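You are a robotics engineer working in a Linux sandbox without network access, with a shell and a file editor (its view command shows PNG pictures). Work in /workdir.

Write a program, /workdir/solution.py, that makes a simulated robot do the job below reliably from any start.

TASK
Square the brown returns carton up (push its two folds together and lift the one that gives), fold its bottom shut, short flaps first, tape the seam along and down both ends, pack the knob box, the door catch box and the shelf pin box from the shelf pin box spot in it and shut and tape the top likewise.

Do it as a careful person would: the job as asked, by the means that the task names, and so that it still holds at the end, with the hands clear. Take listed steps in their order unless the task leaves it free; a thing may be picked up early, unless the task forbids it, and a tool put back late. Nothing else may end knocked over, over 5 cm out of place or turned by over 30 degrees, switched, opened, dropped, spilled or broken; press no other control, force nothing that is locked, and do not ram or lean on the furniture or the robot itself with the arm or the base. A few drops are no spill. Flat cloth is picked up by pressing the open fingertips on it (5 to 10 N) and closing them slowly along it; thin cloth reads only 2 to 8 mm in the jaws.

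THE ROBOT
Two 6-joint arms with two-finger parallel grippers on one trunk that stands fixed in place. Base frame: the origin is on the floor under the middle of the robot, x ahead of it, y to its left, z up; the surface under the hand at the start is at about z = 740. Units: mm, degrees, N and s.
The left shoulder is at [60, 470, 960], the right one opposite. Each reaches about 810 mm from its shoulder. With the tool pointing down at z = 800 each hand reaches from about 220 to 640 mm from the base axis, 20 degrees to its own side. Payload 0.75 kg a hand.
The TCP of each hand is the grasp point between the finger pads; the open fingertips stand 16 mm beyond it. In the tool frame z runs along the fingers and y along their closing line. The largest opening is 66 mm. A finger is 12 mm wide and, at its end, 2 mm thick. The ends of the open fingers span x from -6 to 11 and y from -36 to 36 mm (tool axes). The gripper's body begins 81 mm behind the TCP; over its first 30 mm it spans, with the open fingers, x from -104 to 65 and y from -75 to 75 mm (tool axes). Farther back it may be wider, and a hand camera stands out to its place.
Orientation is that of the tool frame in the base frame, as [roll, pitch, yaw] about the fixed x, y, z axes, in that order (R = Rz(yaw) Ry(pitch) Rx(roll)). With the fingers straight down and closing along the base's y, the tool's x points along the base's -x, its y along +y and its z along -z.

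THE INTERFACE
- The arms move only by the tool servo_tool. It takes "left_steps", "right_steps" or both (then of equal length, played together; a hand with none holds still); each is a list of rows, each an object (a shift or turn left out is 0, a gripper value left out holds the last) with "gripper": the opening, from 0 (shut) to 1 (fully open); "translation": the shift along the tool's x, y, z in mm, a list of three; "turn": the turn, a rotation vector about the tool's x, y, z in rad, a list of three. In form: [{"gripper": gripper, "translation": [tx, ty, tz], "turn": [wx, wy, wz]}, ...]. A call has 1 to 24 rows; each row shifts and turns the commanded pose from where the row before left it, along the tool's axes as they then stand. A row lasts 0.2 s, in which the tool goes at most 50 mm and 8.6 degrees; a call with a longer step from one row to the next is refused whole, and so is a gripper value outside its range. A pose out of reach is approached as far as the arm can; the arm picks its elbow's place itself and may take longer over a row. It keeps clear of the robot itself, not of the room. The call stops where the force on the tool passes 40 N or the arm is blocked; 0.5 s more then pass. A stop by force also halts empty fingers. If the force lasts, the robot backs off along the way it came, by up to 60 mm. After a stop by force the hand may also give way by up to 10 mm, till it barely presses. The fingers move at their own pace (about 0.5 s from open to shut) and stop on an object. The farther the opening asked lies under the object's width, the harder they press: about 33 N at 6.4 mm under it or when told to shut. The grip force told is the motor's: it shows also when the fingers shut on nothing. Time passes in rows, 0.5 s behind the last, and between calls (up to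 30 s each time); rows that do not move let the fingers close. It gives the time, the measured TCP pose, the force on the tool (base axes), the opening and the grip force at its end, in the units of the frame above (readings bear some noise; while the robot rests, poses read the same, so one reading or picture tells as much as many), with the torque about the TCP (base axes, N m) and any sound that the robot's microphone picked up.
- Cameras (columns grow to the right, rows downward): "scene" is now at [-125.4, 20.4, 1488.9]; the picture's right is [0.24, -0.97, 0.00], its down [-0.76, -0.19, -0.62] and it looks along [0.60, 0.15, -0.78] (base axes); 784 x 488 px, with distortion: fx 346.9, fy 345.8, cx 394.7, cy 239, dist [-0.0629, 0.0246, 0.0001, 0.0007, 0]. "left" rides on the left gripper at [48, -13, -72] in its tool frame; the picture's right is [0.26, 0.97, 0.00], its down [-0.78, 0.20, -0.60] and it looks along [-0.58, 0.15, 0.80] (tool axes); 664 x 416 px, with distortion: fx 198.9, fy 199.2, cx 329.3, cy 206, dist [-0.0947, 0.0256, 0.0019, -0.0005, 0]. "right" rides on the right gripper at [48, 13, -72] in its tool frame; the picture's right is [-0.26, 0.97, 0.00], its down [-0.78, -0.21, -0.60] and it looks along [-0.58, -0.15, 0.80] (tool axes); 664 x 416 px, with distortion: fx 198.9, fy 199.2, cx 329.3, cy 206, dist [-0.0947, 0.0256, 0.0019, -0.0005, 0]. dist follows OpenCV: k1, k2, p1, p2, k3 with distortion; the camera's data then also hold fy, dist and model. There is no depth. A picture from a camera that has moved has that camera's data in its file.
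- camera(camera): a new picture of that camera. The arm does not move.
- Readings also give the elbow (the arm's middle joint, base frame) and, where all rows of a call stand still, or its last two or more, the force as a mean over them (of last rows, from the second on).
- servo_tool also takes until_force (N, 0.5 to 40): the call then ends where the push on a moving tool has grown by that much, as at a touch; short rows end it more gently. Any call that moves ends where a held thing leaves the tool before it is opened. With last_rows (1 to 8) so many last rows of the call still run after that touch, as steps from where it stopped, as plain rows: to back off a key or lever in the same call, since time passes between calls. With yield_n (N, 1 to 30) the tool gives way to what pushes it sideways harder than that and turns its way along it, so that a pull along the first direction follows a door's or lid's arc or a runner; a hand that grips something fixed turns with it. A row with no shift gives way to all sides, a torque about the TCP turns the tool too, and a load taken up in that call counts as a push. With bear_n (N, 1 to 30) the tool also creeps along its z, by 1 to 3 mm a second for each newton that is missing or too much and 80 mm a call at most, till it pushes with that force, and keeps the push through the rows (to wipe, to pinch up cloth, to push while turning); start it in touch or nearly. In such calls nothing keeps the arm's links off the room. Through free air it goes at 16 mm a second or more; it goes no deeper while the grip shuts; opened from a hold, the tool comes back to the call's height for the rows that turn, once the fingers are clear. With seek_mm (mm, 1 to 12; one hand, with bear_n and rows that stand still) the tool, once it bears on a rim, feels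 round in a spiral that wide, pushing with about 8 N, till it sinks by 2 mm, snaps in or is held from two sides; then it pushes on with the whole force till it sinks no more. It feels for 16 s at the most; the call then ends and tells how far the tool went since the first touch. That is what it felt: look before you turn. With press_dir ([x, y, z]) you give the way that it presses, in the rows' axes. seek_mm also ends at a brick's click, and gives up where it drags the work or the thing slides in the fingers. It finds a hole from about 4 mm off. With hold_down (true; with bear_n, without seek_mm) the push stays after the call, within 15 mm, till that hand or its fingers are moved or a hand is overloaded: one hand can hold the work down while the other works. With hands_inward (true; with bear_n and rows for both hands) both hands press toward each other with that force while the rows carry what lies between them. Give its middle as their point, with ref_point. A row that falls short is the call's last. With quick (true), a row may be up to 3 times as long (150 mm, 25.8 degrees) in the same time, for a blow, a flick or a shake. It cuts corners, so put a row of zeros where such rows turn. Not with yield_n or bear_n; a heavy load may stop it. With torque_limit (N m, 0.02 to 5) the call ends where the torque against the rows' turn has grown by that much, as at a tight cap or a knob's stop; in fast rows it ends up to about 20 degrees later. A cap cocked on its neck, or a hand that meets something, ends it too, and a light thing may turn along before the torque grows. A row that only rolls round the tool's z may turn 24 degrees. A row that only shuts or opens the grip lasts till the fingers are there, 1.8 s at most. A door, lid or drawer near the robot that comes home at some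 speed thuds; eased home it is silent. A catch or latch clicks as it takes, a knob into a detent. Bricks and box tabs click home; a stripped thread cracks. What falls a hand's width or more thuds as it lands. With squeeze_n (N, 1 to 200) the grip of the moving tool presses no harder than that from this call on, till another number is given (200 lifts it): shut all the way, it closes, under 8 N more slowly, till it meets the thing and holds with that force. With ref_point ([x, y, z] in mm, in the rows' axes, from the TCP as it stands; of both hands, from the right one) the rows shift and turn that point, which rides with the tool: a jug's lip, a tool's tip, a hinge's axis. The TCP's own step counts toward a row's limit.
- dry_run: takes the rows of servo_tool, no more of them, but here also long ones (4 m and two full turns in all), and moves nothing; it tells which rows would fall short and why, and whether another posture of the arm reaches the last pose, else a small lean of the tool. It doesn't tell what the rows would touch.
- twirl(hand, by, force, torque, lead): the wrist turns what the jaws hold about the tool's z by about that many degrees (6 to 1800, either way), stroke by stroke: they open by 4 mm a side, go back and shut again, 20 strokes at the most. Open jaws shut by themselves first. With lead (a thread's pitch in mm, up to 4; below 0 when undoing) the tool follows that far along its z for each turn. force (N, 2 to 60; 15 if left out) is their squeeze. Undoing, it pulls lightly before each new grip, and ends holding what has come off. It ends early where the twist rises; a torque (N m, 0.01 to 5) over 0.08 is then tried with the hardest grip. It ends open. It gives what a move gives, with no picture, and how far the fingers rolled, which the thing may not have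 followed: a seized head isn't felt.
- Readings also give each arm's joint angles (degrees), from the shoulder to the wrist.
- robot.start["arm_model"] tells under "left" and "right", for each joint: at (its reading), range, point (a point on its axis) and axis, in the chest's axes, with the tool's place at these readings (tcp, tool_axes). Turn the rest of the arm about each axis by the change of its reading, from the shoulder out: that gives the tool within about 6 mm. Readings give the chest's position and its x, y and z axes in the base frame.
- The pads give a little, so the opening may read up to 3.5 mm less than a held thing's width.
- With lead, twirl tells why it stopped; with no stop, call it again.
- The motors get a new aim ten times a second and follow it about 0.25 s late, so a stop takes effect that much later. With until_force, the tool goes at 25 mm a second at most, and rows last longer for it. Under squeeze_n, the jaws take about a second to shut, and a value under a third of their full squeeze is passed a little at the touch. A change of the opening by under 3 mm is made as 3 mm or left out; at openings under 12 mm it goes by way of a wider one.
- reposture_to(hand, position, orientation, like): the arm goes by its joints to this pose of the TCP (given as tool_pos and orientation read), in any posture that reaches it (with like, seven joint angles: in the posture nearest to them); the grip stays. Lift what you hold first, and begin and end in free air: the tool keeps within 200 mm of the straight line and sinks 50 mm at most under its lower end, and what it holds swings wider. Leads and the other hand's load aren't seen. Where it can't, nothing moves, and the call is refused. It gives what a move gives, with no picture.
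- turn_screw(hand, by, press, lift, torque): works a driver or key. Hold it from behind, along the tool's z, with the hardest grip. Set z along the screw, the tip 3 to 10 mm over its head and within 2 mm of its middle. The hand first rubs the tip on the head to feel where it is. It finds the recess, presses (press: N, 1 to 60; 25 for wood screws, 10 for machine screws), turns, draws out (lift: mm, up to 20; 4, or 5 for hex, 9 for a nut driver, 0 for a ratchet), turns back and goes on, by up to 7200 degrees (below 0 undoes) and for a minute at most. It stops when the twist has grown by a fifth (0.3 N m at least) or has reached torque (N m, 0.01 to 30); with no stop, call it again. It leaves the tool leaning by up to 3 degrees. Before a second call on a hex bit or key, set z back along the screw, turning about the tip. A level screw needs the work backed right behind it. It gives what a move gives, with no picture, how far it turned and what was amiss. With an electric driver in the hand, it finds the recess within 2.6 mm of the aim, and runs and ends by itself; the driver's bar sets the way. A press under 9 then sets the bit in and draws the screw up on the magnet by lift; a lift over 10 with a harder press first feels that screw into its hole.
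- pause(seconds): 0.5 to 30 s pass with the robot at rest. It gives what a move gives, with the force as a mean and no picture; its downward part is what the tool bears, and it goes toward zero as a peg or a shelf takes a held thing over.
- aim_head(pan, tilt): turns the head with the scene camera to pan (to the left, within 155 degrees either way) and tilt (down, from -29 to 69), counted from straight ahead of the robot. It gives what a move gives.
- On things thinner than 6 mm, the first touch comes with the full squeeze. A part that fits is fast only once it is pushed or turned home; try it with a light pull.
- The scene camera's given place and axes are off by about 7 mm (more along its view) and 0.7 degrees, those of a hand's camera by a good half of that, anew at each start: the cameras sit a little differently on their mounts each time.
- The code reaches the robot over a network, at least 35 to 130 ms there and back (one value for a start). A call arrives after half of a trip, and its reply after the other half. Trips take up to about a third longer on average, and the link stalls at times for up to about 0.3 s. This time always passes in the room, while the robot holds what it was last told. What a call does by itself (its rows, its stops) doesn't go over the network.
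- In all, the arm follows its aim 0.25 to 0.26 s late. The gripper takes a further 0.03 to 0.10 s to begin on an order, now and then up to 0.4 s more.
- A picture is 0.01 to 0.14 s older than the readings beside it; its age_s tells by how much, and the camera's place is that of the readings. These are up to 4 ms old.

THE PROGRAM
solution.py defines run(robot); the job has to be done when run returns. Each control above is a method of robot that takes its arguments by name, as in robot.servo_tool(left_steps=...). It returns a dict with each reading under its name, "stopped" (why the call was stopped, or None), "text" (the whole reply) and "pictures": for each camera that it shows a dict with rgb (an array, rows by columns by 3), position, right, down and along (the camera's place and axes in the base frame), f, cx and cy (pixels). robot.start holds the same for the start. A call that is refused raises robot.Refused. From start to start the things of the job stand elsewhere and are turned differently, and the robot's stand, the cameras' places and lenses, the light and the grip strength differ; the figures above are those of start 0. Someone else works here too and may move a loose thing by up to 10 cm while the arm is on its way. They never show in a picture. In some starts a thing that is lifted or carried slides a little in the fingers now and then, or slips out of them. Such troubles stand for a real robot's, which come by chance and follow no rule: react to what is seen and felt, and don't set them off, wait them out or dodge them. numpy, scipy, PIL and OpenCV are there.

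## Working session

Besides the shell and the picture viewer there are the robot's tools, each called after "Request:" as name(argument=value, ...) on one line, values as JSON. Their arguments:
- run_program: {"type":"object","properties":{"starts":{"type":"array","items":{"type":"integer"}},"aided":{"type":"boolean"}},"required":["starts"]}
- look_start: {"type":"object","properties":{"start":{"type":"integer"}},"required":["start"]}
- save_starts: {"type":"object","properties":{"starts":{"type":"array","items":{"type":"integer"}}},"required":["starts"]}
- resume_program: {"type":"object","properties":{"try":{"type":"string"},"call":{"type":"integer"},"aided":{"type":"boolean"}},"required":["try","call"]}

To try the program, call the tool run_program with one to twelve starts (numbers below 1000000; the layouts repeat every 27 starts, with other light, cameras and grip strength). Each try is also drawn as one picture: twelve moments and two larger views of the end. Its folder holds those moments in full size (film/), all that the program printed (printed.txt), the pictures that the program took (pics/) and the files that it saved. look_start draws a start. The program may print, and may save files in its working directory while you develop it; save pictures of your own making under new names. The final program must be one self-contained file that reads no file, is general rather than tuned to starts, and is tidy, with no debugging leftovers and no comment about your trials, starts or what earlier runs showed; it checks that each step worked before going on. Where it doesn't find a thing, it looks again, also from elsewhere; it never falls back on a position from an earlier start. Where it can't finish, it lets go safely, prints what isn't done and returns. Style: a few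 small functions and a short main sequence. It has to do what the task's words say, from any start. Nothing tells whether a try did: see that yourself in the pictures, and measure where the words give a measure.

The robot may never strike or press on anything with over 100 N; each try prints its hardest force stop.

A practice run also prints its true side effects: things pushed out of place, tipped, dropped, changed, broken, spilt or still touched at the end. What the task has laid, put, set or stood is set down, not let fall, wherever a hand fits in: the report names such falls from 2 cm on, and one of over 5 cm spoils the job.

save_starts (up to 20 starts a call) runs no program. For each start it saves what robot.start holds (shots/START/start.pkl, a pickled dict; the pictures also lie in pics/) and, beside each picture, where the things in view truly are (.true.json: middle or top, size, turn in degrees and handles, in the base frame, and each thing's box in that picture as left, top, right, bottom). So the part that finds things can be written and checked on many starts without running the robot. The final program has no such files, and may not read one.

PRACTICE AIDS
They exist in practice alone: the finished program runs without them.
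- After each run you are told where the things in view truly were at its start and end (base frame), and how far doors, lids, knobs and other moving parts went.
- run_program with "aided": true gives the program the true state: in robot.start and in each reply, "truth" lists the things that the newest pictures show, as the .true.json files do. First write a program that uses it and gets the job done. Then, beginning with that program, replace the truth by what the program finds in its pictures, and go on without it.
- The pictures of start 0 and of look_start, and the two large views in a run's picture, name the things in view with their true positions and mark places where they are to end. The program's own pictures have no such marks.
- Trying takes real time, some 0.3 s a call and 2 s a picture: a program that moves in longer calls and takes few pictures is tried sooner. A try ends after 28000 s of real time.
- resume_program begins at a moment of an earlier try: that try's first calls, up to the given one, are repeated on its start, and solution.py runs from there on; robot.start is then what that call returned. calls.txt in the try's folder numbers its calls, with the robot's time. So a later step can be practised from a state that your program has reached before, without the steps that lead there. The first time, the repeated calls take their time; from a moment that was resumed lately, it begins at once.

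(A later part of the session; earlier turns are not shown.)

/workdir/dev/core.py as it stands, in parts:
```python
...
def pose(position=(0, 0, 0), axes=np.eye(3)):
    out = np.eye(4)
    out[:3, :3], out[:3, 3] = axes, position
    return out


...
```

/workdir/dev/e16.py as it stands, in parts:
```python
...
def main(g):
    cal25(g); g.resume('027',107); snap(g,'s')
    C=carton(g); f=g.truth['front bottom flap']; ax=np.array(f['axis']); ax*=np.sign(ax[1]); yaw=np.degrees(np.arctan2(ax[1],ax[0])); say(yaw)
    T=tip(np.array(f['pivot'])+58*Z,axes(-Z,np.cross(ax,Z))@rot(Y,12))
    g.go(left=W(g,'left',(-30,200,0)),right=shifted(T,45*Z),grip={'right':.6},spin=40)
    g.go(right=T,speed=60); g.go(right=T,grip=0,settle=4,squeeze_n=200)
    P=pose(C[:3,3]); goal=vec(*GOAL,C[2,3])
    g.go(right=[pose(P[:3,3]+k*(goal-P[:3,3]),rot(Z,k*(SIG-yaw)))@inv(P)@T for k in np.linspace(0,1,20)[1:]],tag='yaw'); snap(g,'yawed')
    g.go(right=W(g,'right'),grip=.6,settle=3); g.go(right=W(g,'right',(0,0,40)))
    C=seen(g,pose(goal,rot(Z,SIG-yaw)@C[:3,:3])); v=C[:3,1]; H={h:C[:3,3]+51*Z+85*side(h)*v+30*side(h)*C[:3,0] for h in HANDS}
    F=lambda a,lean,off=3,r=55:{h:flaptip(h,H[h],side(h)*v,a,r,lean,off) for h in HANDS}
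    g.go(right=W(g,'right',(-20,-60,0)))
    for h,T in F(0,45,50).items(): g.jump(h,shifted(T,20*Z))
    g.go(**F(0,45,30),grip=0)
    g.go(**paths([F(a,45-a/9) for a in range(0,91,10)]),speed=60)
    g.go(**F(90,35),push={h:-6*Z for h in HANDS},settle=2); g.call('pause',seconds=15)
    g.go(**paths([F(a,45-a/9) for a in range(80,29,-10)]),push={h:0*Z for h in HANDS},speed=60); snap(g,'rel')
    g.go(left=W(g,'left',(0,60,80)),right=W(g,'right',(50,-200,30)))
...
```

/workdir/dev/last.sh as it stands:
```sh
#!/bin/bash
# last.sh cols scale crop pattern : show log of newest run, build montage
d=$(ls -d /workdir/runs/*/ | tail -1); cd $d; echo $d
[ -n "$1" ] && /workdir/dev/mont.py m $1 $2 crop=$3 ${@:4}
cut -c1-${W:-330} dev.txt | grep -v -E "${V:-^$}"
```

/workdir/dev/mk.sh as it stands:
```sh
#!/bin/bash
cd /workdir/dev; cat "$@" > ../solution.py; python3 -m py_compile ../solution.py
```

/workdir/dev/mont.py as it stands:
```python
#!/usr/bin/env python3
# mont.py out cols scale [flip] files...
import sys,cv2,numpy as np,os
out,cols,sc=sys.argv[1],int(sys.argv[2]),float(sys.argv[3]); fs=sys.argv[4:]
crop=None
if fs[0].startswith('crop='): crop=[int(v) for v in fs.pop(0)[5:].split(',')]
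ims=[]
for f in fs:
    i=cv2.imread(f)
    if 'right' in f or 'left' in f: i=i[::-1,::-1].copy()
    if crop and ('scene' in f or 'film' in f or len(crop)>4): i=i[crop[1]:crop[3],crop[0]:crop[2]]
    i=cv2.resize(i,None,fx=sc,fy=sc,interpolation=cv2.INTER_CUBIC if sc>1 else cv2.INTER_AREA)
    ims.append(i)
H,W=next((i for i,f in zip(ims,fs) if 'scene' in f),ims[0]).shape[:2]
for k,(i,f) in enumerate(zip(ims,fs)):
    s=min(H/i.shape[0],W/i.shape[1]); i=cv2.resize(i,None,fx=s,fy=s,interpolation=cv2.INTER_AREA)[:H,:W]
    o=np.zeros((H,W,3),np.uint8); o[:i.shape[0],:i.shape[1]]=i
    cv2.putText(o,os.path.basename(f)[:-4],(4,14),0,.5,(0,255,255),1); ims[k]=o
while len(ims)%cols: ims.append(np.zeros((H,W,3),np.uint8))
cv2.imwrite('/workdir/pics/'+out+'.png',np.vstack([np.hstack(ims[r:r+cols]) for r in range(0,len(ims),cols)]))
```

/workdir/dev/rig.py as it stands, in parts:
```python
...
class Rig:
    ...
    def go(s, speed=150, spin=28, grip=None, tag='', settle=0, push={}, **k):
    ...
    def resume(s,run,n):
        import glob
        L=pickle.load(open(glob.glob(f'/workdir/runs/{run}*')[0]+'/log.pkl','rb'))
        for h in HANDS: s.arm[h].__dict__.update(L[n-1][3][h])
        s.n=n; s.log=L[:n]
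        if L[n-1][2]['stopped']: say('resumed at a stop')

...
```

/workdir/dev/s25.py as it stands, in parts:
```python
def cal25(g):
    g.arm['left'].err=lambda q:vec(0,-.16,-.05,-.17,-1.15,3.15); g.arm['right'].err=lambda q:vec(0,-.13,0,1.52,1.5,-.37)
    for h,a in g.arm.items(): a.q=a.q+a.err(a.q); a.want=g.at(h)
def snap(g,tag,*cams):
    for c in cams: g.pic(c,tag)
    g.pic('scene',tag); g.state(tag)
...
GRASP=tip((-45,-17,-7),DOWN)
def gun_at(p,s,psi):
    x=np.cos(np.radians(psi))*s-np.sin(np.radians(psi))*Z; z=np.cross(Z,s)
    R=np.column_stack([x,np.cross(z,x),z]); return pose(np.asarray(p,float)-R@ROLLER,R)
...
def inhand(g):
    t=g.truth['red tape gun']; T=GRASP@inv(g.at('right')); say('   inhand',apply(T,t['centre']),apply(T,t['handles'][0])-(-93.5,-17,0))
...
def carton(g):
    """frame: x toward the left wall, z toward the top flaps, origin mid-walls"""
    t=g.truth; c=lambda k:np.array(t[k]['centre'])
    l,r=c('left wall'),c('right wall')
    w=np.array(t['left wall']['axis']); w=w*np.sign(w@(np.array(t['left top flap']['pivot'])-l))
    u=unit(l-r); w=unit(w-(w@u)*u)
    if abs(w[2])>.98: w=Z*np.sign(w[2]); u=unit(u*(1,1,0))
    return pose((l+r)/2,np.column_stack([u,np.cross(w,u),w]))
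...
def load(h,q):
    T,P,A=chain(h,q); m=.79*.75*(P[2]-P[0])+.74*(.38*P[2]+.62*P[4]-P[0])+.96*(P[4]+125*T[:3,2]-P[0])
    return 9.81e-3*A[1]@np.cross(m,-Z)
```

```bash
cd /workdir/dev; W=200 ./last.sh 3 1 240,20,640,310 'p*_[abcde]_scene*' | sed -n '/T hold/,$p' | grep -v -E '^   T [a-d] '
```

```text
   T hold insid[407, -48, 921] (-9.0, None)  left [284, -28, 876] 91.7  right[525, -67, 876] 91.7  back [416, 39, 876] 88.3  bb=90 fb=90 lb=90 rb=91 bt=1 ft=0 lt=0
#132 t227.0  r p[ 379 -575  925] e[-1.9 -0.8 -2.9] a[ 0.3  0.5 -0.2] F[-2  2  1] g66.1 q[-18   2 115  -1  63 -28] L5.3
#133 t229.8  r p[ 380 -571  778] e[-1.3  0.1  0.2] a[-0.1  0.1 -0. ] F[ 2 -1  4] g66.1 q[-18  20 124  -2  34 -27] L6.1
#134 t231.8  r p[ 380 -571  777] e[-1.6  0.2 -1. ] a[-0.1  0.2 -0. ] F[ 0 -1  6] g21.8 q[-18  21 124  -2  34 -27] L6.1
#135 t236.7 rolled r p[ 388 -622  797] e[-1.4 -0.7 -1.5] a[-0.3  0.8 -0.1] F[-8  7 -1] g21.8 q[-41  47  87  29  92 -62] L8.1
   inhand [ 1.  -3.5  4.6] [ 0.8 -2.6  4.3]
#136 t239.3  r p[ 389 -624  993] e[-0.9 -2.8 -5.3] a[ 0.1  1.2 -0.3] F[  1   0 -10] g21.8 q[-41  28  80  33 115 -47] L7.6
   inhand [ 1.4 -3.3  4.4] [ 1.3 -3.1  4.1]
#138 t246.6 swing r p[ 628 -145 1163] e[0.1 1.  0.3] a[-0.3 -0.2  0.2] F[-18  -4  -8] g21.8 q[ 13  45  39  86  66 107] L10.4
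   inhand [-2.   9.8  6. ] [-1.9  9.7  6.5]
#139 t248.6 near r p[ 611  -81 1033] e[  2.7   1.8 -19.7] a[-0.9  1.3  0. ] F[ 9  5 -4] g21.8 q[20 49 56 96 60 85] L10.6
   inhand [-2.2  8.9  5.6] [-2.3  9.3  6.1]
#143 t250.3 press r p[ 598  -76 1000] e[  2.7   4.8 -52.8] a[-2.6  2.2  0.6] F[-11  -4  -4] g21.8 q[21 49 62 97 60 80] L10.5
    !! 143 stopped in row 5 (right hand): the force on the tool passed its limit at 40 N (the readings are from after the {}
   inhand [-1.8 10.2  6.4] [-1.7  9.2  6.9]
#146 t254.0 up r p[ 607  -79 1014] e[ 11.9   1.6 -88.3] a[-3.   5.1 -0.3] F[ 4  0 -2] g21.8 q[21 48 59 94 59 88] L10.5
    !! 146 stopped in row 15 (right hand): the arm was blocked; the commanded pose is now the measured one {}
```

View /workdir/pics/m.png

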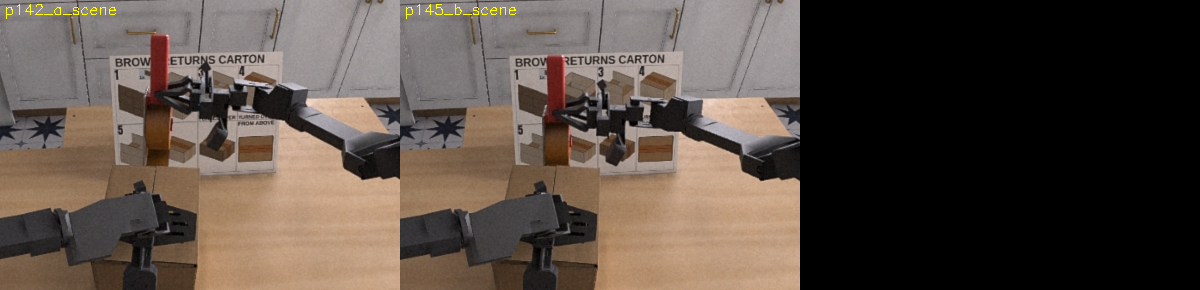

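```bash
cd /workdir/dev; W=150 ./last.sh | sed -n '1,/T hold/p'
```

```text
/workdir/runs/030_start25/
   T s insid[386, -1, 921] (-87.0, None)  left [381, 117, 876] 87.7  right[392, -126, 876] 87.7  back [473, -4, 876] 92.3  bb=-2 fb=-2 lb=97 rb=98 bt=
92.86240522611176
#109 t172.7  l p[ 355  281 1070] e[ 0.  -0.8  1.1] a[-0.4 -0.2  0. ] F[ 8 -5  5] g0.0 q[ 29  -5  94   7  87 118] L5.0
#109 t172.7  r p[ 301   -8 1044] e[ 1.   2.3 -0.8] a[ 0.2  0.1 -0.1] F[4 7 4] g40.0 q[ 60  27  56   5  86 148] L8.6
#110 t174.1  r p[300  -9 998] e[-0.7  1.7 -1.9] a[-0.2  0.3  0.2] F[ 7 12  3] g40.0 q[ 60  26  66   5  77 146] L8.6
#111 t175.8  r p[299  -8 998] e[-1.   1.8 -2.4] a[-0.1  0.4  0.2] F[ 6 10  1] g2.3 q[ 60  26  66   5  77 146] L8.6
#112 t180.2 yaw r p[ 359 -115 1001] e[0.5 0.9 1.1] a[ 0.2  0.1 -0. ] F[-9 -9 -5] g2.3 q[45 23 70 10 89 75] L8.0
   T yawed insid[406, -41, 923] (-31.0, None)  left [304, 20, 879] 87.7  right[512, -106, 878] 87.7  back [456, 30, 877] 92.3  bb=-1 fb=-1 lb=92 rb=93
#114 t181.9  r p[ 359 -115 1002] e[0.6 0.9 1.4] a[ 0.2  0.2 -0. ] F[-9 -8 -4] g39.4 q[45 24 70 10 89 75] L8.1
#115 t182.8  r p[ 360 -115 1041] e[1.6 0.4 0.8] a[-0.  -0.1 -0. ] F[-9 -9 -5] g39.4 q[45 24 62 10 96 77] L8.1
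#116 t184.0  r p[ 340 -174 1041] e[1.7 1.1 0.3] a[0.1 0.  0. ] F[8 8 3] g39.4 q[41 12 80 10 91 72] L6.8
#117 t185.6 jump l p[ 457   98 1013] e[0.1 0.4 0.9] a[ 0.1 -0.   0. ] F[-14   8  -4] g0.0 q[28 38 52 45 93 84] L9.4
#118 t187.6 jump r p[ 356 -186 1014] e[0.6 0.2 1.9] a[ 0.2  0.1 -0.2] F[6 5 1] g39.4 q[ 36 -12 123  32  28 134] L4.6
#119 t188.4  l p[447  81 991] e[ 0.6 -0.2 -0.6] a[-0.3 -0.1 -0.2] F[ 2 -1  3] g0.0 q[30 39 56 45 88 82] L9.4
#119 t188.4  r p[ 368 -169  995] e[1.4 0.1 2.6] a[ 0.3 -0.2  0.2] F[-5 -5 -1] g0.0 q[ 37  -6 122  36  24 130] L5.1
#120 t191.3  l p[409   7 954] e[ 7.1  0.1 11.9] a[-1.6 -0.9  1.2] F[ 7 -3 11] g0.0 q[42 41 55 36 78 92] L9.7
#120 t191.3  r p[412 -91 953] e[ 0.9  3.6 10.6] a[ 1.1 -1.   0. ] F[-5 -5  6] g0.0 q[ 44  14 101  15  30 153] L7.4
#121 t192.5  l p[406   5 944] e[ 3.8 -1.7  2.2] a[-1.  -0.3  0.8] F[ 9 -7 14] g0.0 q[42 42 55 36 78 92] L9.8
#121 t192.5  r p[413 -91 945] e[1.5 3.4 3. ] a[ 0.4 -0.5 -0.2] F[-2 -1  7] g0.0 q[ 44  15 101  15  30 154] L7.5
#123 t209.8  l p[419  32 984] e[ 1.2 -0.9 -2.4] a[-0.1  0.1 -0.1] F[ 14 -12   0] g0.0 q[37 40 54 42 84 89] L9.6
#123 t209.8  r p[ 396 -120  987] e[1.1 1.3 0.1] a[ 0.  -0.1 -0. ] F[8 7 0] g0.0 q[ 42   4 109  23  27 145] L6.4
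   T rel insid[407, -49, 921] (-9.0, None)  left [284, -29, 876] 91.7  right[525, -67, 876] 91.7  back [416, 38, 876] 88.3  bb=53 fb=53 lb=89 rb=91 bt
#125 t212.0  l p[ 419   92 1065] e[ 1.3 -1.1 -2.1] a[-0.   0.5  0.1] F[-1  0 -4] g0.0 q[32 31 54 42 95 91] L8.8
#125 t212.0  r p[ 446 -321 1019] e[0.9 0.5 2.4] a[ 0.3 -0.6  0.2] F[-3  0 -4] g0.0 q[  6  -5 114  42  50 105] L5.2
#126 t215.5 jump l p[ 355  -41 1035] e[ 0.7 -0.9  2. ] a[-0.4 -0.3 -0.1] F[-5 15 -4] g0.0 q[  70   36   48  -31   80 -121] L9.6
#127 t216.6  l p[ 354  -41 1009] e[-0.3 -0.6 -3.7] a[ 0.2 -0.1 -0. ] F[  5 -13   3] g65.8 q[  70   36   53  -31   76 -118] L9.6
#128 t219.0  l p[355 -43 955] e[ 0.2 -2.7 12.1] a[-1.3 -1.2 -0.7] F[ 1 -3 11] g65.0 q[  70   36   63  -34   65 -112] L9.5
#129 t220.4  l p[356 -41 944] e[ 1.5 -1.2  1.2] a[-0.  -0.9 -0.5] F[-2  7 17] g64.7 q[  70   38   63  -34   65 -112] L9.6
   T hold insid[407, -48, 921] (-9.0, None)  left [284, -28, 876] 91.7  right[525, -67, 876] 91.7  back [416, 39, 876] 88.3  bb=90 fb=90 lb=90 rb=91 b
```

```bash
cd /workdir/dev; sed -i 's/+30\*side(h)\*C\[:3,0\]/+20*C[:3,0]/' e16.py; ./mk.sh core.py rig.py s25.py e16.py; ./dry.py 027 107
```

```text
dry ok
```

Request:
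resume_program(try="027_start25", call=107, aided=true)

```text
start 25: the program ran to its end; ended at 264 s after 49 calls; force stops 0; side effects: returns back bottom is still touched; returns front bottom is still touched; returns gun is still touched; picture: runs/031_start25/film.png
truly, at the start (base frame, mm): knob box middle [308.0, 162.0, 759.0], turned 34.0 degrees; brown returns carton inside top [365.0, -105.0, 828.0], turned -90.0 degrees; door catch box middle [406.0, 102.0, 755.0], turned 98.0 degrees; shelf pin box middle [520.0, 120.0, 757.0], turned -81.0 degrees; brown returns carton back wall middle [410.0, -275.0, 752.0], turned to 178.0 degrees (shut 90.0, open 0.0); brown returns carton back bottom flap middle [316.0, -275.0, 752.0], turned to 0.0 degrees (shut 90.0, open 0.0); brown returns carton back top flap middle [504.0, -275.0, 752.0], turned to 0.0 degrees (shut 90.0, open 0.0); brown returns carton left wall middle [410.0, -70.0, 749.0], turned to 2.0 degrees (shut 90.0, open 0.0); brown returns carton front bottom flap middle [316.0, -105.0, 742.0], turned to 0.0 degrees (shut 90.0, open 0.0); brown returns carton front top flap middle [504.0, -105.0, 742.0], turned to 0.0 degrees (shut 90.0, open 0.0); brown returns carton left bottom flap middle [320.0, -70.0, 749.0], turned to 0.0 degrees (shut 90.0, open 0.0); brown returns carton left top flap middle [500.0, -70.0, 749.0], turned to 0.0 degrees (shut 90.0, open 0.0); red tape gun middle [420.0, -550.0, 769.0], turned 10.0 degrees; carton leaflet middle [780.0, -190.0, 873.0], turned -90.0 degrees
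truly, at the end (base frame, mm): brown returns carton middle [361.0, -117.0, 876.0], turned -30.0 degrees; knob box middle [282.0, 351.0, 759.0], turned -91.0 degrees; brown returns carton inside top [404.0, -42.0, 921.0], turned -30.0 degrees; door catch box middle [379.0, 355.0, 755.0], turned 90.0 degrees; shelf pin box middle [474.0, 357.0, 757.0], turned -90.0 degrees; brown returns carton left bottom flap middle [337.0, -4.0, 923.0], turned to 90.5 degrees (shut 90.0, open 0.0); brown returns carton front bottom flap middle [383.0, -79.0, 927.0], turned to 90.3 degrees (shut 90.0, open 0.0); red tape gun middle [508.0, -97.0, 1068.0], turned -36.0 degrees; brown returns carton back bottom flap middle [429.0, -5.0, 927.0], turned to 90.3 degrees (shut 90.0, open 0.0); brown returns carton left wall middle [300.0, 19.0, 876.0], turned to 88.9 degrees (shut 90.0, open 0.0); brown returns carton back wall middle [451.0, 32.0, 876.0], turned to 91.1 degrees (shut 90.0, open 0.0); brown returns carton right bottom flap middle [474.0, -81.0, 923.0], turned to 90.9 degrees (shut 90.0, open 0.0); brown returns carton left top flap middle [300.0, 19.0, 787.0], turned to 0.0 degrees (shut 90.0, open 0.0); brown returns carton front top flap middle [361.0, -116.0, 783.0], turned to 0.7 degrees (shut 90.0, open 0.0); brown returns carton right wall middle [511.0, -103.0, 876.0], turned to 88.9 degrees (shut 90.0, open 0.0); brown returns carton right top flap middle [511.0, -103.0, 787.0], turned to 0.0 degrees (shut 90.0, open 0.0)
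truly, parts that move: brown returns carton back wall turns from 90 (shut) to 0 (open) degrees: 178 at the start, 91.1 to 178 on the way, 91.1 at the end; brown returns carton back bottom flap turns from 90 (shut) to 0 (open) degrees: 0 at the start, -1.5 to 90.3 on the way, 90.3 at the end; brown returns carton back top flap turns from 90 (shut) to 0 (open) degrees: 0 at the start, -0.5 to 1.7 on the way, 1.4 at the end; brown returns carton left wall turns from 90 (shut) to 0 (open) degrees: 2 at the start, 2 to 88.9 on the way, 88.9 at the end; brown returns carton front bottom flap turns from 90 (shut) to 0 (open) degrees: 0 at the start, -1.5 to 90.3 on the way, 90.3 at the end; brown returns carton front top flap turns from 90 (shut) to 0 (open) degrees: 0 at the start, 0 to 2.2 on the way, 0.7 at the end; brown returns carton left bottom flap turns from 90 (shut) to 0 (open) degrees: 0 at the start, 0 to 96.8 on the way, 90.5 at the end; brown returns carton left top flap turns from 90 (shut) to 0 (open) degrees: 0 at the start, 0 to 0 on the way, 0 at the end
```

```bash
cd /workdir/dev; W=200 ./last.sh 3 1 240,20,640,310 'p*_[abcde]_scene*' | sed -n '/T hold/,$p' | grep -v -E '^   T [a-d] |#13[2-5]'
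```

```text
   T hold insid[405, -41, 921] (-30.0, None)  left [301, 19, 876] 88.9  right[512, -103, 876] 88.9  back [451, 32, 876] 91.1  bb=90 fb=90 lb=90 rb=91 bt=2 ft=1 lt=0
   inhand [ 0.2 -3.4  5.6] [ 0.2 -2.4  4.2]
#136 t240.4  r p[ 389 -623  993] e[-1.1 -2.3 -5.3] a[ 0.   1.5 -0.2] F[ 0 -1 -8] g21.8 q[-41  28  80  33 115 -47] L7.6
   inhand [ 1.3 -3.2  6.3] [ 1.4 -2.8  4.9]
#138 t248.6 swing r p[ 605 -215 1153] e[ 2.8  2.1 -9.9] a[-0.3  0.9  0.1] F[15  2 -4] g21.8 q[10 20 82 98 49 85] L8.5
   inhand [-2.5  9.9  2.9] [-2.5  9.8  2.8]
#139 t250.6 near r p[ 585 -145 1049] e[-0.   2.1 -3.3] a[-0.   0.1  0.2] F[1 0 0] g21.8 q[ 20  28  92 118  47  59] L8.8
   inhand [-1.6  9.8  3.5] [-1.7 10.5  2.2]
#143 t252.6 press r p[ 570 -134 1043] e[ -3.4   6.5 -10.2] a[-1.3 -0.6  0.6] F[14  3 -8] g21.8 q[ 22  26  95 121  46  55] L8.7
   inhand [-2.1  9.7  2.6] [-2.2  9.7  1.8]
#146 t255.2 up r p[ 570 -132 1095] e[-2.9  9.1 -7.4] a[-1.1 -0.7  1.1] F[  3  -1 -11] g21.8 q[ 22  22  91 113  43  66] L8.6
   inhand [-2.4 10.5  3.2] [-2.3  9.7  2.6]
#150 t260.8 edge r p[ 505  -99 1101] e[  6.7  -1.5 -22.5] a[-2.6  0.8 -0.6] F[14  4 -7] g21.8 q[ 30  13 102 123  35  34] L7.6
   inhand [1.5 8.8 2.6] [1.8 8.7 0.8]
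#153 t263.3 top r p[ 465  -78 1100] e[ 12.4  -7.2 -24. ] a[-4.1 -0.9 -1.5] F[16  3 -8] g25.5 q[ 36   9 108 134  30  26] L7.2
    !! 153  {'heard': 'rip'}
   T e insid[404, -42, 921] (-30.0, None)  left [300, 19, 876] 88.9  right[511, -103, 876] 88.9  back [451, 32, 876] 91.1  red t[508, -97, 1068] (-36.0, 88) [[459.0, -64.0, 1143.0]] bb=90 fb=90 lb=90 
   inhand [-1.5 21.4  0.7] [ 5.7 -2.4  2.3]
```

View /workdir/pics/m.png

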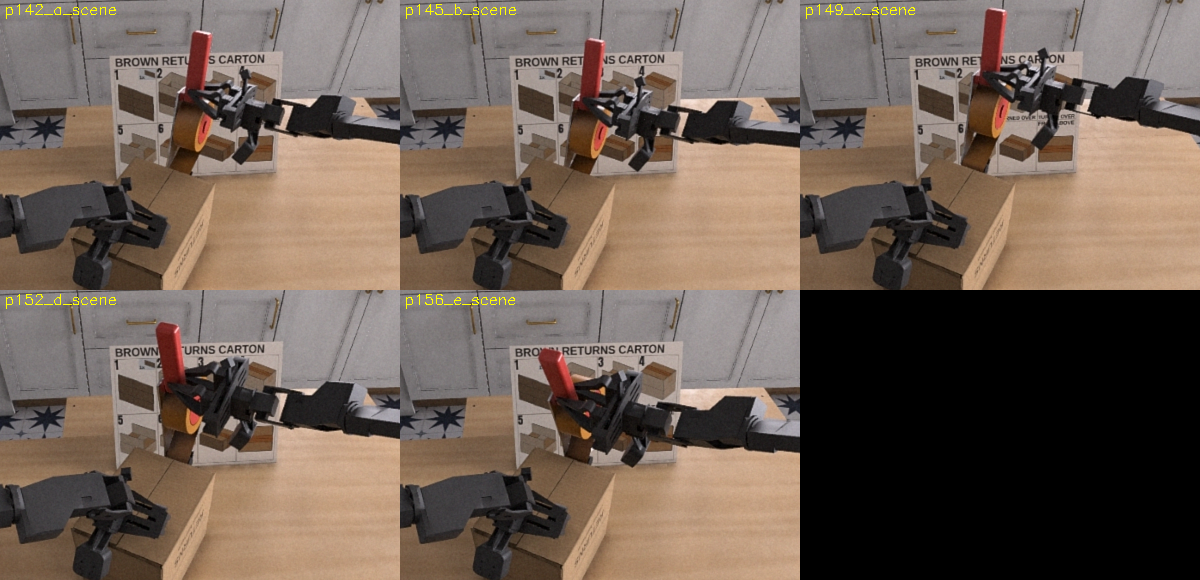

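```bash
cd /workdir/runs/031_start25; ls film; python3 - <<'E'
import pickle,cv2,numpy as np
L=pickle.load(open('log.pkl','rb'))
print([l for l in L[152][2]['text'].splitlines() if 'rip' in l and 'grip' not in l])
import glob
ims=[]
for f in sorted(glob.glob('p*_[abce]_right.png')):
    i=cv2.imread(f)[::-1,::-1][150:290,260:400]; ims.append(cv2.resize(i,None,fx=2.4,fy=2.4,interpolation=cv2.INTER_CUBIC))
cv2.imwrite('/workdir/pics/m.png',np.hstack(ims)); print(cv2.imread('film.png').shape)
E
```

```text
00_171s.png
01_171s.png
02_180s.png
03_180s.png
04_209s.png
05_211s.png
06_238s.png
07_251s.png
08_253s.png
09_255s.png
10_264s.png
11_264s.png
['heard: rip']
(1000, 1280, 3)
```

View /workdir/pics/m.png

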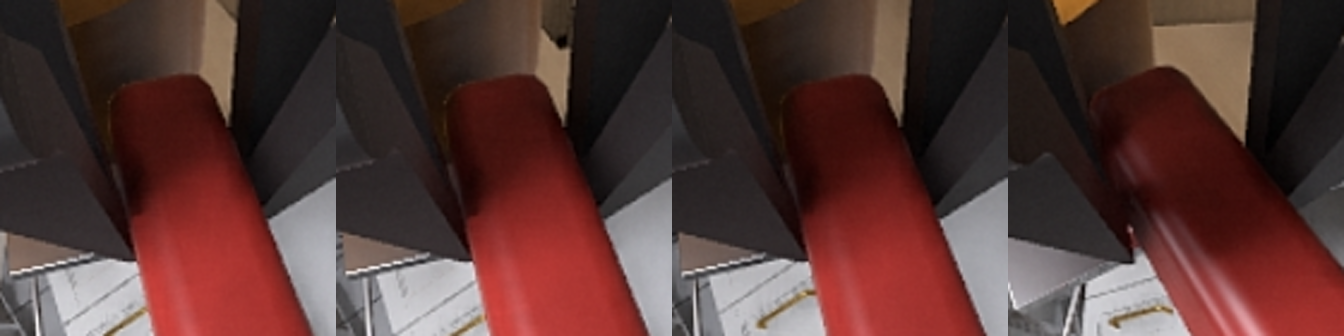

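```bash
cd /workdir/runs/031_start25; python3 - <<'E'
import cv2,numpy as np,glob
ims=[]
for f in sorted(glob.glob('p*_[abce]_right.png')):
    i=cv2.imread(f)[::-1,::-1][10:170,240:400]; ims.append(cv2.resize(i,None,fx=2,fy=2,interpolation=cv2.INTER_CUBIC))
cv2.imwrite('/workdir/pics/m.png',np.vstack([np.hstack(ims),cv2.imread('film.png')[600:]]))
E
```

```text
(no output)
```

View /workdir/pics/m.png

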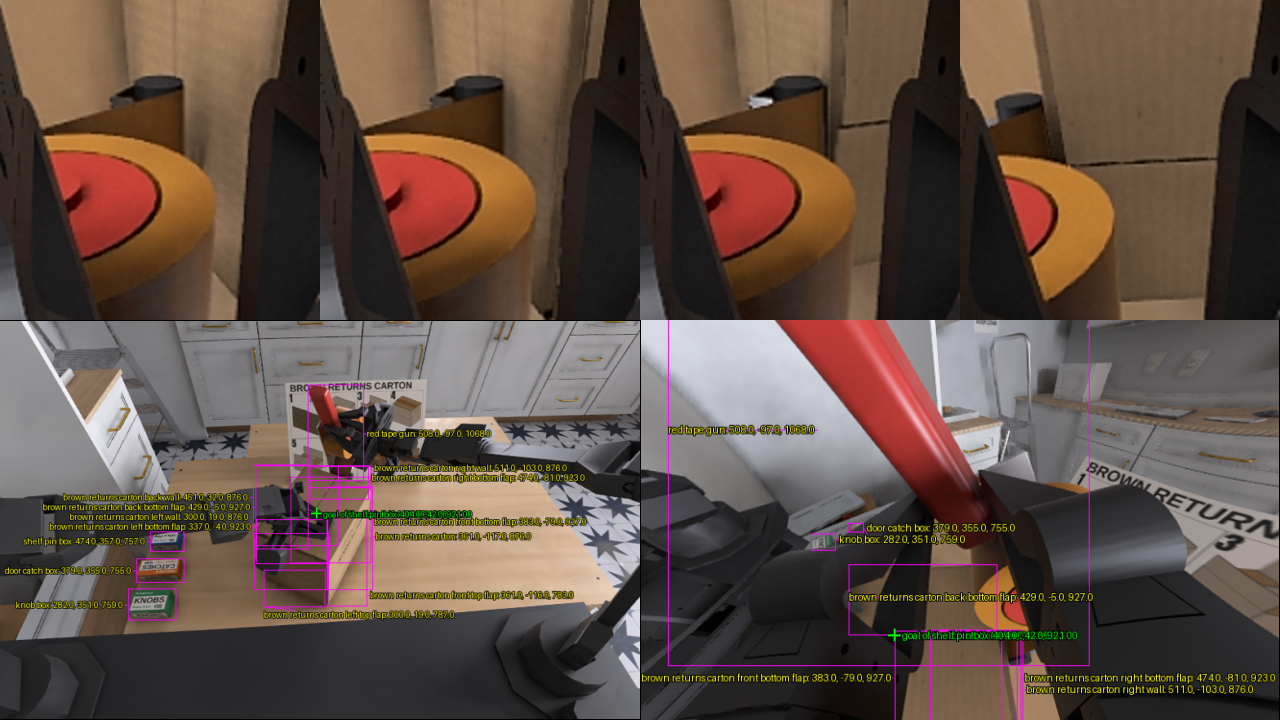

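```bash
cd /workdir/dev; cat > e17.py <<'E'
def main(g):
    cal25(g); g.resume('031',149); g.gun=1; snap(g,'s')
    C=carton(g); s=C[:3,0]; top=C[:3,3]+53*Z
    T=lambda a,z,psi: gun_at(top+a*s+z*Z,s,psi)@pose((2,-9,-3))@GRASP
    def step(tag,a,z,psi,fs,fz,**k):
        r=g.go(right=T(a,z,psi),speed=30,push={'right':fs*s+fz*Z},tag=tag,**k); snap(g,tag,'right'); inhand(g)
        if r['stopped']: raise Exception('stop')
    step('a',-136,15,90,2,4)
    step('b',-124,20,100,2,4)
    step('c',-105,13,110,2,0)
    step('d',-80,13,115,2,-1)
    step('e',-60,13,110,2,-1)
E
./mk.sh core.py rig.py s25.py e17.py; ./dry.py 031 149; cat > rv.py <<'E'
#!/usr/bin/env python3
# rv.py tags [x0,y0,x1,y1]: roller crops above scene crops, newest run
import cv2,numpy as np,glob,sys
d=sorted(glob.glob('/workdir/runs/*/'))[-1]; cols=[]
x0,y0,x1,y1=map(int,(sys.argv[2] if len(sys.argv)>2 else '280,100,520,340').split(','))
for t in sys.argv[1].split(','):
    try: r=cv2.imread(glob.glob(d+f'p*_{t}_right.png')[0])[::-1,::-1][0:190,230:420]; s=cv2.imread(glob.glob(d+f'p*_{t}_scene.png')[0])[y0:y1,x0:x1]
    except IndexError: continue
    c=np.vstack([cv2.resize(i,(280,280),interpolation=cv2.INTER_CUBIC) for i in (r,s)]); cv2.putText(c,t,(4,16),0,.6,(0,255,255),1); cols.append(c)
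cv2.imwrite('/workdir/pics/m.png',np.hstack(cols))
E
chmod +x rv.py
```

```text
dry ok
```

Request:
resume_program(try="031_start25", call=149, aided=true)

```text
start 25: the program ran to its end; ended at 266 s after 16 calls; force stops 0; side effects: returns back bottom is still touched; returns front bottom is still touched; returns gun is still touched; picture: runs/032_start25/film.png
truly, at the start (base frame, mm): knob box middle [308.0, 162.0, 759.0], turned 34.0 degrees; brown returns carton inside top [365.0, -105.0, 828.0], turned -90.0 degrees; door catch box middle [406.0, 102.0, 755.0], turned 98.0 degrees; shelf pin box middle [520.0, 120.0, 757.0], turned -81.0 degrees; brown returns carton back wall middle [410.0, -275.0, 752.0], turned to 178.0 degrees (shut 90.0, open 0.0); brown returns carton back bottom flap middle [316.0, -275.0, 752.0], turned to 0.0 degrees (shut 90.0, open 0.0); brown returns carton back top flap middle [504.0, -275.0, 752.0], turned to 0.0 degrees (shut 90.0, open 0.0); brown returns carton left wall middle [410.0, -70.0, 749.0], turned to 2.0 degrees (shut 90.0, open 0.0); brown returns carton front bottom flap middle [316.0, -105.0, 742.0], turned to 0.0 degrees (shut 90.0, open 0.0); brown returns carton front top flap middle [504.0, -105.0, 742.0], turned to 0.0 degrees (shut 90.0, open 0.0); brown returns carton left bottom flap middle [320.0, -70.0, 749.0], turned to 0.0 degrees (shut 90.0, open 0.0); brown returns carton left top flap middle [500.0, -70.0, 749.0], turned to 0.0 degrees (shut 90.0, open 0.0); red tape gun middle [420.0, -550.0, 769.0], turned 10.0 degrees; carton leaflet middle [780.0, -190.0, 873.0], turned -90.0 degrees
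truly, at the end (base frame, mm): brown returns carton middle [361.0, -117.0, 876.0], turned -30.0 degrees; knob box middle [282.0, 351.0, 759.0], turned -91.0 degrees; brown returns carton inside top [405.0, -42.0, 921.0], turned -30.0 degrees; door catch box middle [379.0, 355.0, 755.0], turned 90.0 degrees; shelf pin box middle [474.0, 357.0, 757.0], turned -90.0 degrees; brown returns carton left bottom flap middle [337.0, -4.0, 923.0], turned to 90.5 degrees (shut 90.0, open 0.0); brown returns carton front bottom flap middle [383.0, -79.0, 927.0], turned to 90.3 degrees (shut 90.0, open 0.0); red tape gun middle [456.0, -67.0, 1091.0], turned -30.0 degrees; brown returns carton back bottom flap middle [429.0, -5.0, 927.0], turned to 90.3 degrees (shut 90.0, open 0.0); brown returns carton left wall middle [300.0, 19.0, 876.0], turned to 88.9 degrees (shut 90.0, open 0.0); brown returns carton back wall middle [451.0, 32.0, 876.0], turned to 91.1 degrees (shut 90.0, open 0.0); brown returns carton right bottom flap middle [474.0, -81.0, 922.0], turned to 90.9 degrees (shut 90.0, open 0.0); brown returns carton left top flap middle [300.0, 19.0, 787.0], turned to 0.0 degrees (shut 90.0, open 0.0); brown returns carton front top flap middle [361.0, -116.0, 783.0], turned to 0.7 degrees (shut 90.0, open 0.0); brown returns carton back top flap middle [450.0, 31.0, 783.0], turned to 1.4 degrees (shut 90.0, open 0.0)
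truly, parts that move: brown returns carton back wall turns from 90 (shut) to 0 (open) degrees: 178 at the start, 91.1 to 178 on the way, 91.1 at the end; brown returns carton back bottom flap turns from 90 (shut) to 0 (open) degrees: 0 at the start, -1.5 to 90.3 on the way, 90.3 at the end; brown returns carton back top flap turns from 90 (shut) to 0 (open) degrees: 0 at the start, -0.5 to 1.7 on the way, 1.4 at the end; brown returns carton left wall turns from 90 (shut) to 0 (open) degrees: 2 at the start, 2 to 88.9 on the way, 88.9 at the end; brown returns carton front bottom flap turns from 90 (shut) to 0 (open) degrees: 0 at the start, -1.5 to 90.3 on the way, 90.3 at the end; brown returns carton front top flap turns from 90 (shut) to 0 (open) degrees: 0 at the start, 0 to 2.2 on the way, 0.7 at the end; brown returns carton left bottom flap turns from 90 (shut) to 0 (open) degrees: 0 at the start, 0 to 96.8 on the way, 90.5 at the end; brown returns carton left top flap turns from 90 (shut) to 0 (open) degrees: 0 at the start, 0 to 0 on the way, 0 at the end
```

```bash
cd /workdir/dev; W=150 V='^   T' ./last.sh; ./rv.py a,b,c,d,e
```

```text
/workdir/runs/032_start25/
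#151 t257.4 a r p[ 540 -121 1122] e[-1.1  6.1 -3.7] a[-0.2  0.5  0.4] F[12  5 -5] g21.8 q[ 25  16  95 115  39  58] L8.0
   inhand [-0.9 10.3  3.5] [-0.3  9.6  2.4]
#154 t259.8 b r p[ 501 -100 1128] e[-2.1  5.2 -4.4] a[0.  0.6 0.5] F[11  4 -6] g21.8 q[ 30  11 101 121  36  42] L7.5
   inhand [-0.1  9.7  2.4] [0.4 9.9 1.4]
#157 t262.3 c r p[ 457  -76 1124] e[-2.3  3.7  2.6] a[-0.  -0.7  0.7] F[ 9  5 -1] g21.8 q[ 36   8 107 132  33  21] L7.1
    !! 157  {'heard': 'rip'}
   inhand [1.9 9.  2.5] [2.1 8.  1.2]
#160 t264.6 d r p[ 423  -56 1120] e[-0.9  3.2  2.4] a[-0.3 -1.1  0.5] F[7 5 0] g21.8 q[ 42   6 111 142  31   6] L6.9
    !! 160  {'heard': 'rip'}
   inhand [2.3 8.4 1.7] [2.6 7.7 0.2]
#163 t265.7 e r p[ 418  -54 1123] e[-2.3  3.1  1.6] a[-0.2 -0.8  0.5] F[ 4  2 -1] g21.8 q[ 43   5 111 143  30  11] L6.8
    !! 163  {'heard': 'rip'}
   inhand [0.9 8.6 1.4] [1.2 8.4 1.3]
```

View /workdir/pics/m.png

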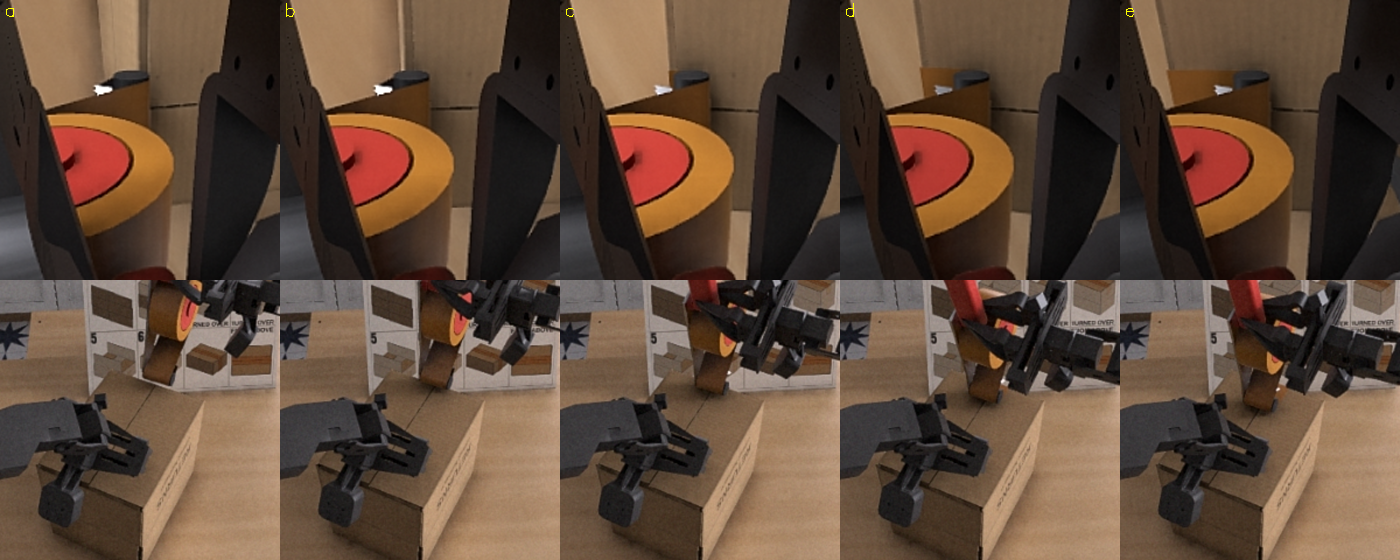

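```bash
cd /workdir/dev; cat > e18.py <<'E'
def main(g):
    cal25(g); g.resume('031',142); g.gun=1; snap(g,'s')
    C=carton(g); s=C[:3,0]; top=C[:3,3]+53*Z
    T=lambda a,z,psi: gun_at(top+a*s+z*Z,s,psi)@pose((2,-9,-3))@GRASP
    def step(tag,a,z,psi,fs,fz,pic=0,**k):
        r=g.go(right=T(a,z,psi),speed=30,push={'right':fs*s+fz*Z},tag=tag,**k)
        if pic: snap(g,tag,'right'); inhand(g)
        if r['stopped']: raise Exception('stop')
        return 'rip' in str(r.get('heard'))
    for psi,f in ((80,9),(65,9),(50,9),(40,9)):
        step('off',-150,-55,psi,0,4)
        step(f'press{psi}',-136,-55,psi,f,4,settle=2)
        if step(f'up{psi}',-136,-35,psi,f,4,1): break
    step('a',-136,0,psi,f,5,1)
    step('b',-133,15,80,3,5,1)
    step('c',-124,20,100,3,4,1)
    step('d',-105,13,110,3,0,1)
    step('e',-60,13,110,3,-1,1)
E
./mk.sh core.py rig.py s25.py e18.py; ./dry.py 031 142 v | grep up
```

```text
#146 up80 r p[ 552 -125 1093] q[ 23  21  95 118  46  60] L8.4
#151 up65 r p[ 591 -145 1074] q[ 19  28  88 115  49  78] L9.0
#156 up50 r p[ 625 -162 1043] q[ 16  35  81 113  52  93] L9.5
#161 up40 r p[ 642 -171 1014] q[ 14  40  78 112  53 103] L9.9
```

Request:
resume_program(try="031_start25", call=142, aided=true)

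```text
start 25: the program ran to its end; ended at 288 s after 36 calls; force stops 0; side effects: returns back bottom is still touched; returns front bottom is still touched; returns gun is still touched; picture: runs/033_start25/film.png
truly, at the start (base frame, mm): knob box middle [308.0, 162.0, 759.0], turned 34.0 degrees; brown returns carton inside top [365.0, -105.0, 828.0], turned -90.0 degrees; door catch box middle [406.0, 102.0, 755.0], turned 98.0 degrees; shelf pin box middle [520.0, 120.0, 757.0], turned -81.0 degrees; brown returns carton back wall middle [410.0, -275.0, 752.0], turned to 178.0 degrees (shut 90.0, open 0.0); brown returns carton back bottom flap middle [316.0, -275.0, 752.0], turned to 0.0 degrees (shut 90.0, open 0.0); brown returns carton back top flap middle [504.0, -275.0, 752.0], turned to 0.0 degrees (shut 90.0, open 0.0); brown returns carton left wall middle [410.0, -70.0, 749.0], turned to 2.0 degrees (shut 90.0, open 0.0); brown returns carton front bottom flap middle [316.0, -105.0, 742.0], turned to 0.0 degrees (shut 90.0, open 0.0); brown returns carton front top flap middle [504.0, -105.0, 742.0], turned to 0.0 degrees (shut 90.0, open 0.0); brown returns carton left bottom flap middle [320.0, -70.0, 749.0], turned to 0.0 degrees (shut 90.0, open 0.0); brown returns carton left top flap middle [500.0, -70.0, 749.0], turned to 0.0 degrees (shut 90.0, open 0.0); red tape gun middle [420.0, -550.0, 769.0], turned 10.0 degrees; carton leaflet middle [780.0, -190.0, 873.0], turned -90.0 degrees
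truly, at the end (base frame, mm): brown returns carton middle [361.0, -117.0, 876.0], turned -30.0 degrees; knob box middle [282.0, 351.0, 759.0], turned -91.0 degrees; brown returns carton inside top [404.0, -42.0, 921.0], turned -30.0 degrees; door catch box middle [379.0, 355.0, 755.0], turned 90.0 degrees; shelf pin box middle [474.0, 357.0, 757.0], turned -90.0 degrees; brown returns carton left bottom flap middle [337.0, -4.0, 923.0], turned to 90.5 degrees (shut 90.0, open 0.0); brown returns carton front bottom flap middle [383.0, -79.0, 927.0], turned to 90.3 degrees (shut 90.0, open 0.0); red tape gun middle [455.0, -66.0, 1091.0], turned -27.0 degrees; brown returns carton back bottom flap middle [429.0, -5.0, 927.0], turned to 90.3 degrees (shut 90.0, open 0.0); brown returns carton left wall middle [300.0, 19.0, 876.0], turned to 88.9 degrees (shut 90.0, open 0.0); brown returns carton back wall middle [451.0, 32.0, 876.0], turned to 91.1 degrees (shut 90.0, open 0.0); brown returns carton right bottom flap middle [474.0, -81.0, 922.0], turned to 90.9 degrees (shut 90.0, open 0.0); brown returns carton left top flap middle [300.0, 19.0, 787.0], turned to 0.0 degrees (shut 90.0, open 0.0); brown returns carton front top flap middle [361.0, -116.0, 783.0], turned to 0.8 degrees (shut 90.0, open 0.0); brown returns carton right wall middle [511.0, -103.0, 876.0], turned to 88.9 degrees (shut 90.0, open 0.0); brown returns carton back top flap middle [450.0, 31.0, 783.0], turned to 1.3 degrees (shut 90.0, open 0.0)
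truly, parts that move: brown returns carton back wall turns from 90 (shut) to 0 (open) degrees: 178 at the start, 91.1 to 178 on the way, 91.1 at the end; brown returns carton back bottom flap turns from 90 (shut) to 0 (open) degrees: 0 at the start, -1.5 to 90.3 on the way, 90.3 at the end; brown returns carton back top flap turns from 90 (shut) to 0 (open) degrees: 0 at the start, -0.5 to 1.7 on the way, 1.3 at the end; brown returns carton left wall turns from 90 (shut) to 0 (open) degrees: 2 at the start, 2 to 88.9 on the way, 88.9 at the end; brown returns carton front bottom flap turns from 90 (shut) to 0 (open) degrees: 0 at the start, -1.5 to 90.3 on the way, 90.3 at the end; brown returns carton front top flap turns from 90 (shut) to 0 (open) degrees: 0 at the start, 0 to 2.2 on the way, 0.8 at the end; brown returns carton left bottom flap turns from 90 (shut) to 0 (open) degrees: 0 at the start, 0 to 96.8 on the way, 90.5 at the end; brown returns carton left top flap turns from 90 (shut) to 0 (open) degrees: 0 at the start, 0 to 0 on the way, 0 at the end
```

```bash
cd /workdir/dev; W=150 V='^   T| off ' ./last.sh; ./rv.py up80,a,b,c,e
```

```text
/workdir/runs/033_start25/
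#145 t253.4 press80 r p[ 562 -132 1045] e[-6.5 10.9 -4.3] a[-1.4 -1.8  1.3] F[15  2 -9] g21.8 q[ 22  26  97 121  47  54] L8.6
#146 t254.8 up80 r p[ 561 -129 1067] e[-7.5 13.5 -2.6] a[-1.6 -2.2  2. ] F[  3  -1 -11] g22.0 q[ 22  24  95 118  46  58] L8.5
   inhand [-1.8 11.4  4. ] [-1.6  8.7  3. ]
#150 t259.4 press65 r p[ 600 -153 1025] e[-6.  11.6 -4.2] a[-1.5 -2.   1.4] F[16  0 -8] g22.0 q[ 18  32  89 117  50  72] L9.1
#151 t260.8 up65 r p[ 600 -150 1043] e[-6.  15.1 -6.1] a[-1.8 -2.   1.8] F[  5  -2 -11] g22.0 q[ 18  31  88 114  49  75] L9.1
   inhand [-4.3 11.4  4. ] [-4.   7.9  3.9]
#155 t265.5 press50 r p[ 631 -172  992] e[-6.7 10.9 -6. ] a[-1.4 -2.1  1.3] F[17  0 -9] g22.0 q[ 14  40  83 115  53  87] L9.7
#156 t266.9 up50 r p[ 632 -169 1012] e[-5.9 13.6 -6.1] a[-1.7 -1.8  1.6] F[  4  -2 -11] g22.0 q[ 15  38  82 112  52  91] L9.6
   inhand [-6.7 11.   3.4] [-5.4  6.7  3.5]
    !! 159  {'heard': 'rip'}
#160 t271.1 press40 r p[ 649 -182  964] e[-5.7 10.6 -8.6] a[-1.4 -1.7  1.3] F[18  0 -9] g22.0 q[ 13  45  78 114  54  97] L10.0
#161 t272.5 up40 r p[ 648 -181  982] e[ -6.   12.  -10.3] a[-1.9 -1.5  1.5] F[  4  -4 -10] g22.3 q[ 13  43  78 112  53 100] L10.0
   inhand [-7.4 10.4  2.6] [-6.7  5.1  4.2]
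#164 t274.4 a r p[ 648 -179 1023] e[-6.2 13.5 -4.3] a[-1.5 -2.1  1.8] F[  3  -2 -11] g22.3 q[ 13  40  76 109  52 105] L9.9
    !! 164  {'heard': 'rip'}
   inhand [-8.1  9.8  3.5] [-7.3  4.7  3.6]
#167 t279.7 b r p[ 562 -134 1118] e[-3.5  7.7 -1.4] a[0.2 0.3 0.9] F[12  3 -6] g21.8 q[ 22  19  91 112  42  70] L8.3
    !! 167  {'heard': 'rip'}
   inhand [-1.7 11.3  2.5] [-1.4  9.5  3.5]
#170 t283.0 c r p[ 499  -98 1129] e[-3.6  7.6 -3.2] a[0.2 0.7 0.8] F[11  5 -6] g21.8 q[ 30  11 101 121  36  43] L7.5
   inhand [ 1.3 11.1  2.3] [1.6 9.8 2.8]
#173 t285.6 d r p[ 454  -75 1124] e[-4.5  5.3  3.1] a[-0.2 -0.7  0.7] F[8 5 0] g21.8 q[ 37   8 107 132  33  21] L7.1
    !! 173  {'heard': 'rip'}
   inhand [2.7 9.5 1.5] [2.9 8.8 2.6]
#176 t287.9 e r p[ 415  -53 1124] e[-4.6  4.7  3.1] a[-0.2 -1.4  0.8] F[8 5 1] g21.8 q[ 43   5 111 143  30  10] L6.8
    !! 176  {'heard': 'rip'}
   inhand [3.  9.1 1.7] [3.4 7.6 2. ]
```

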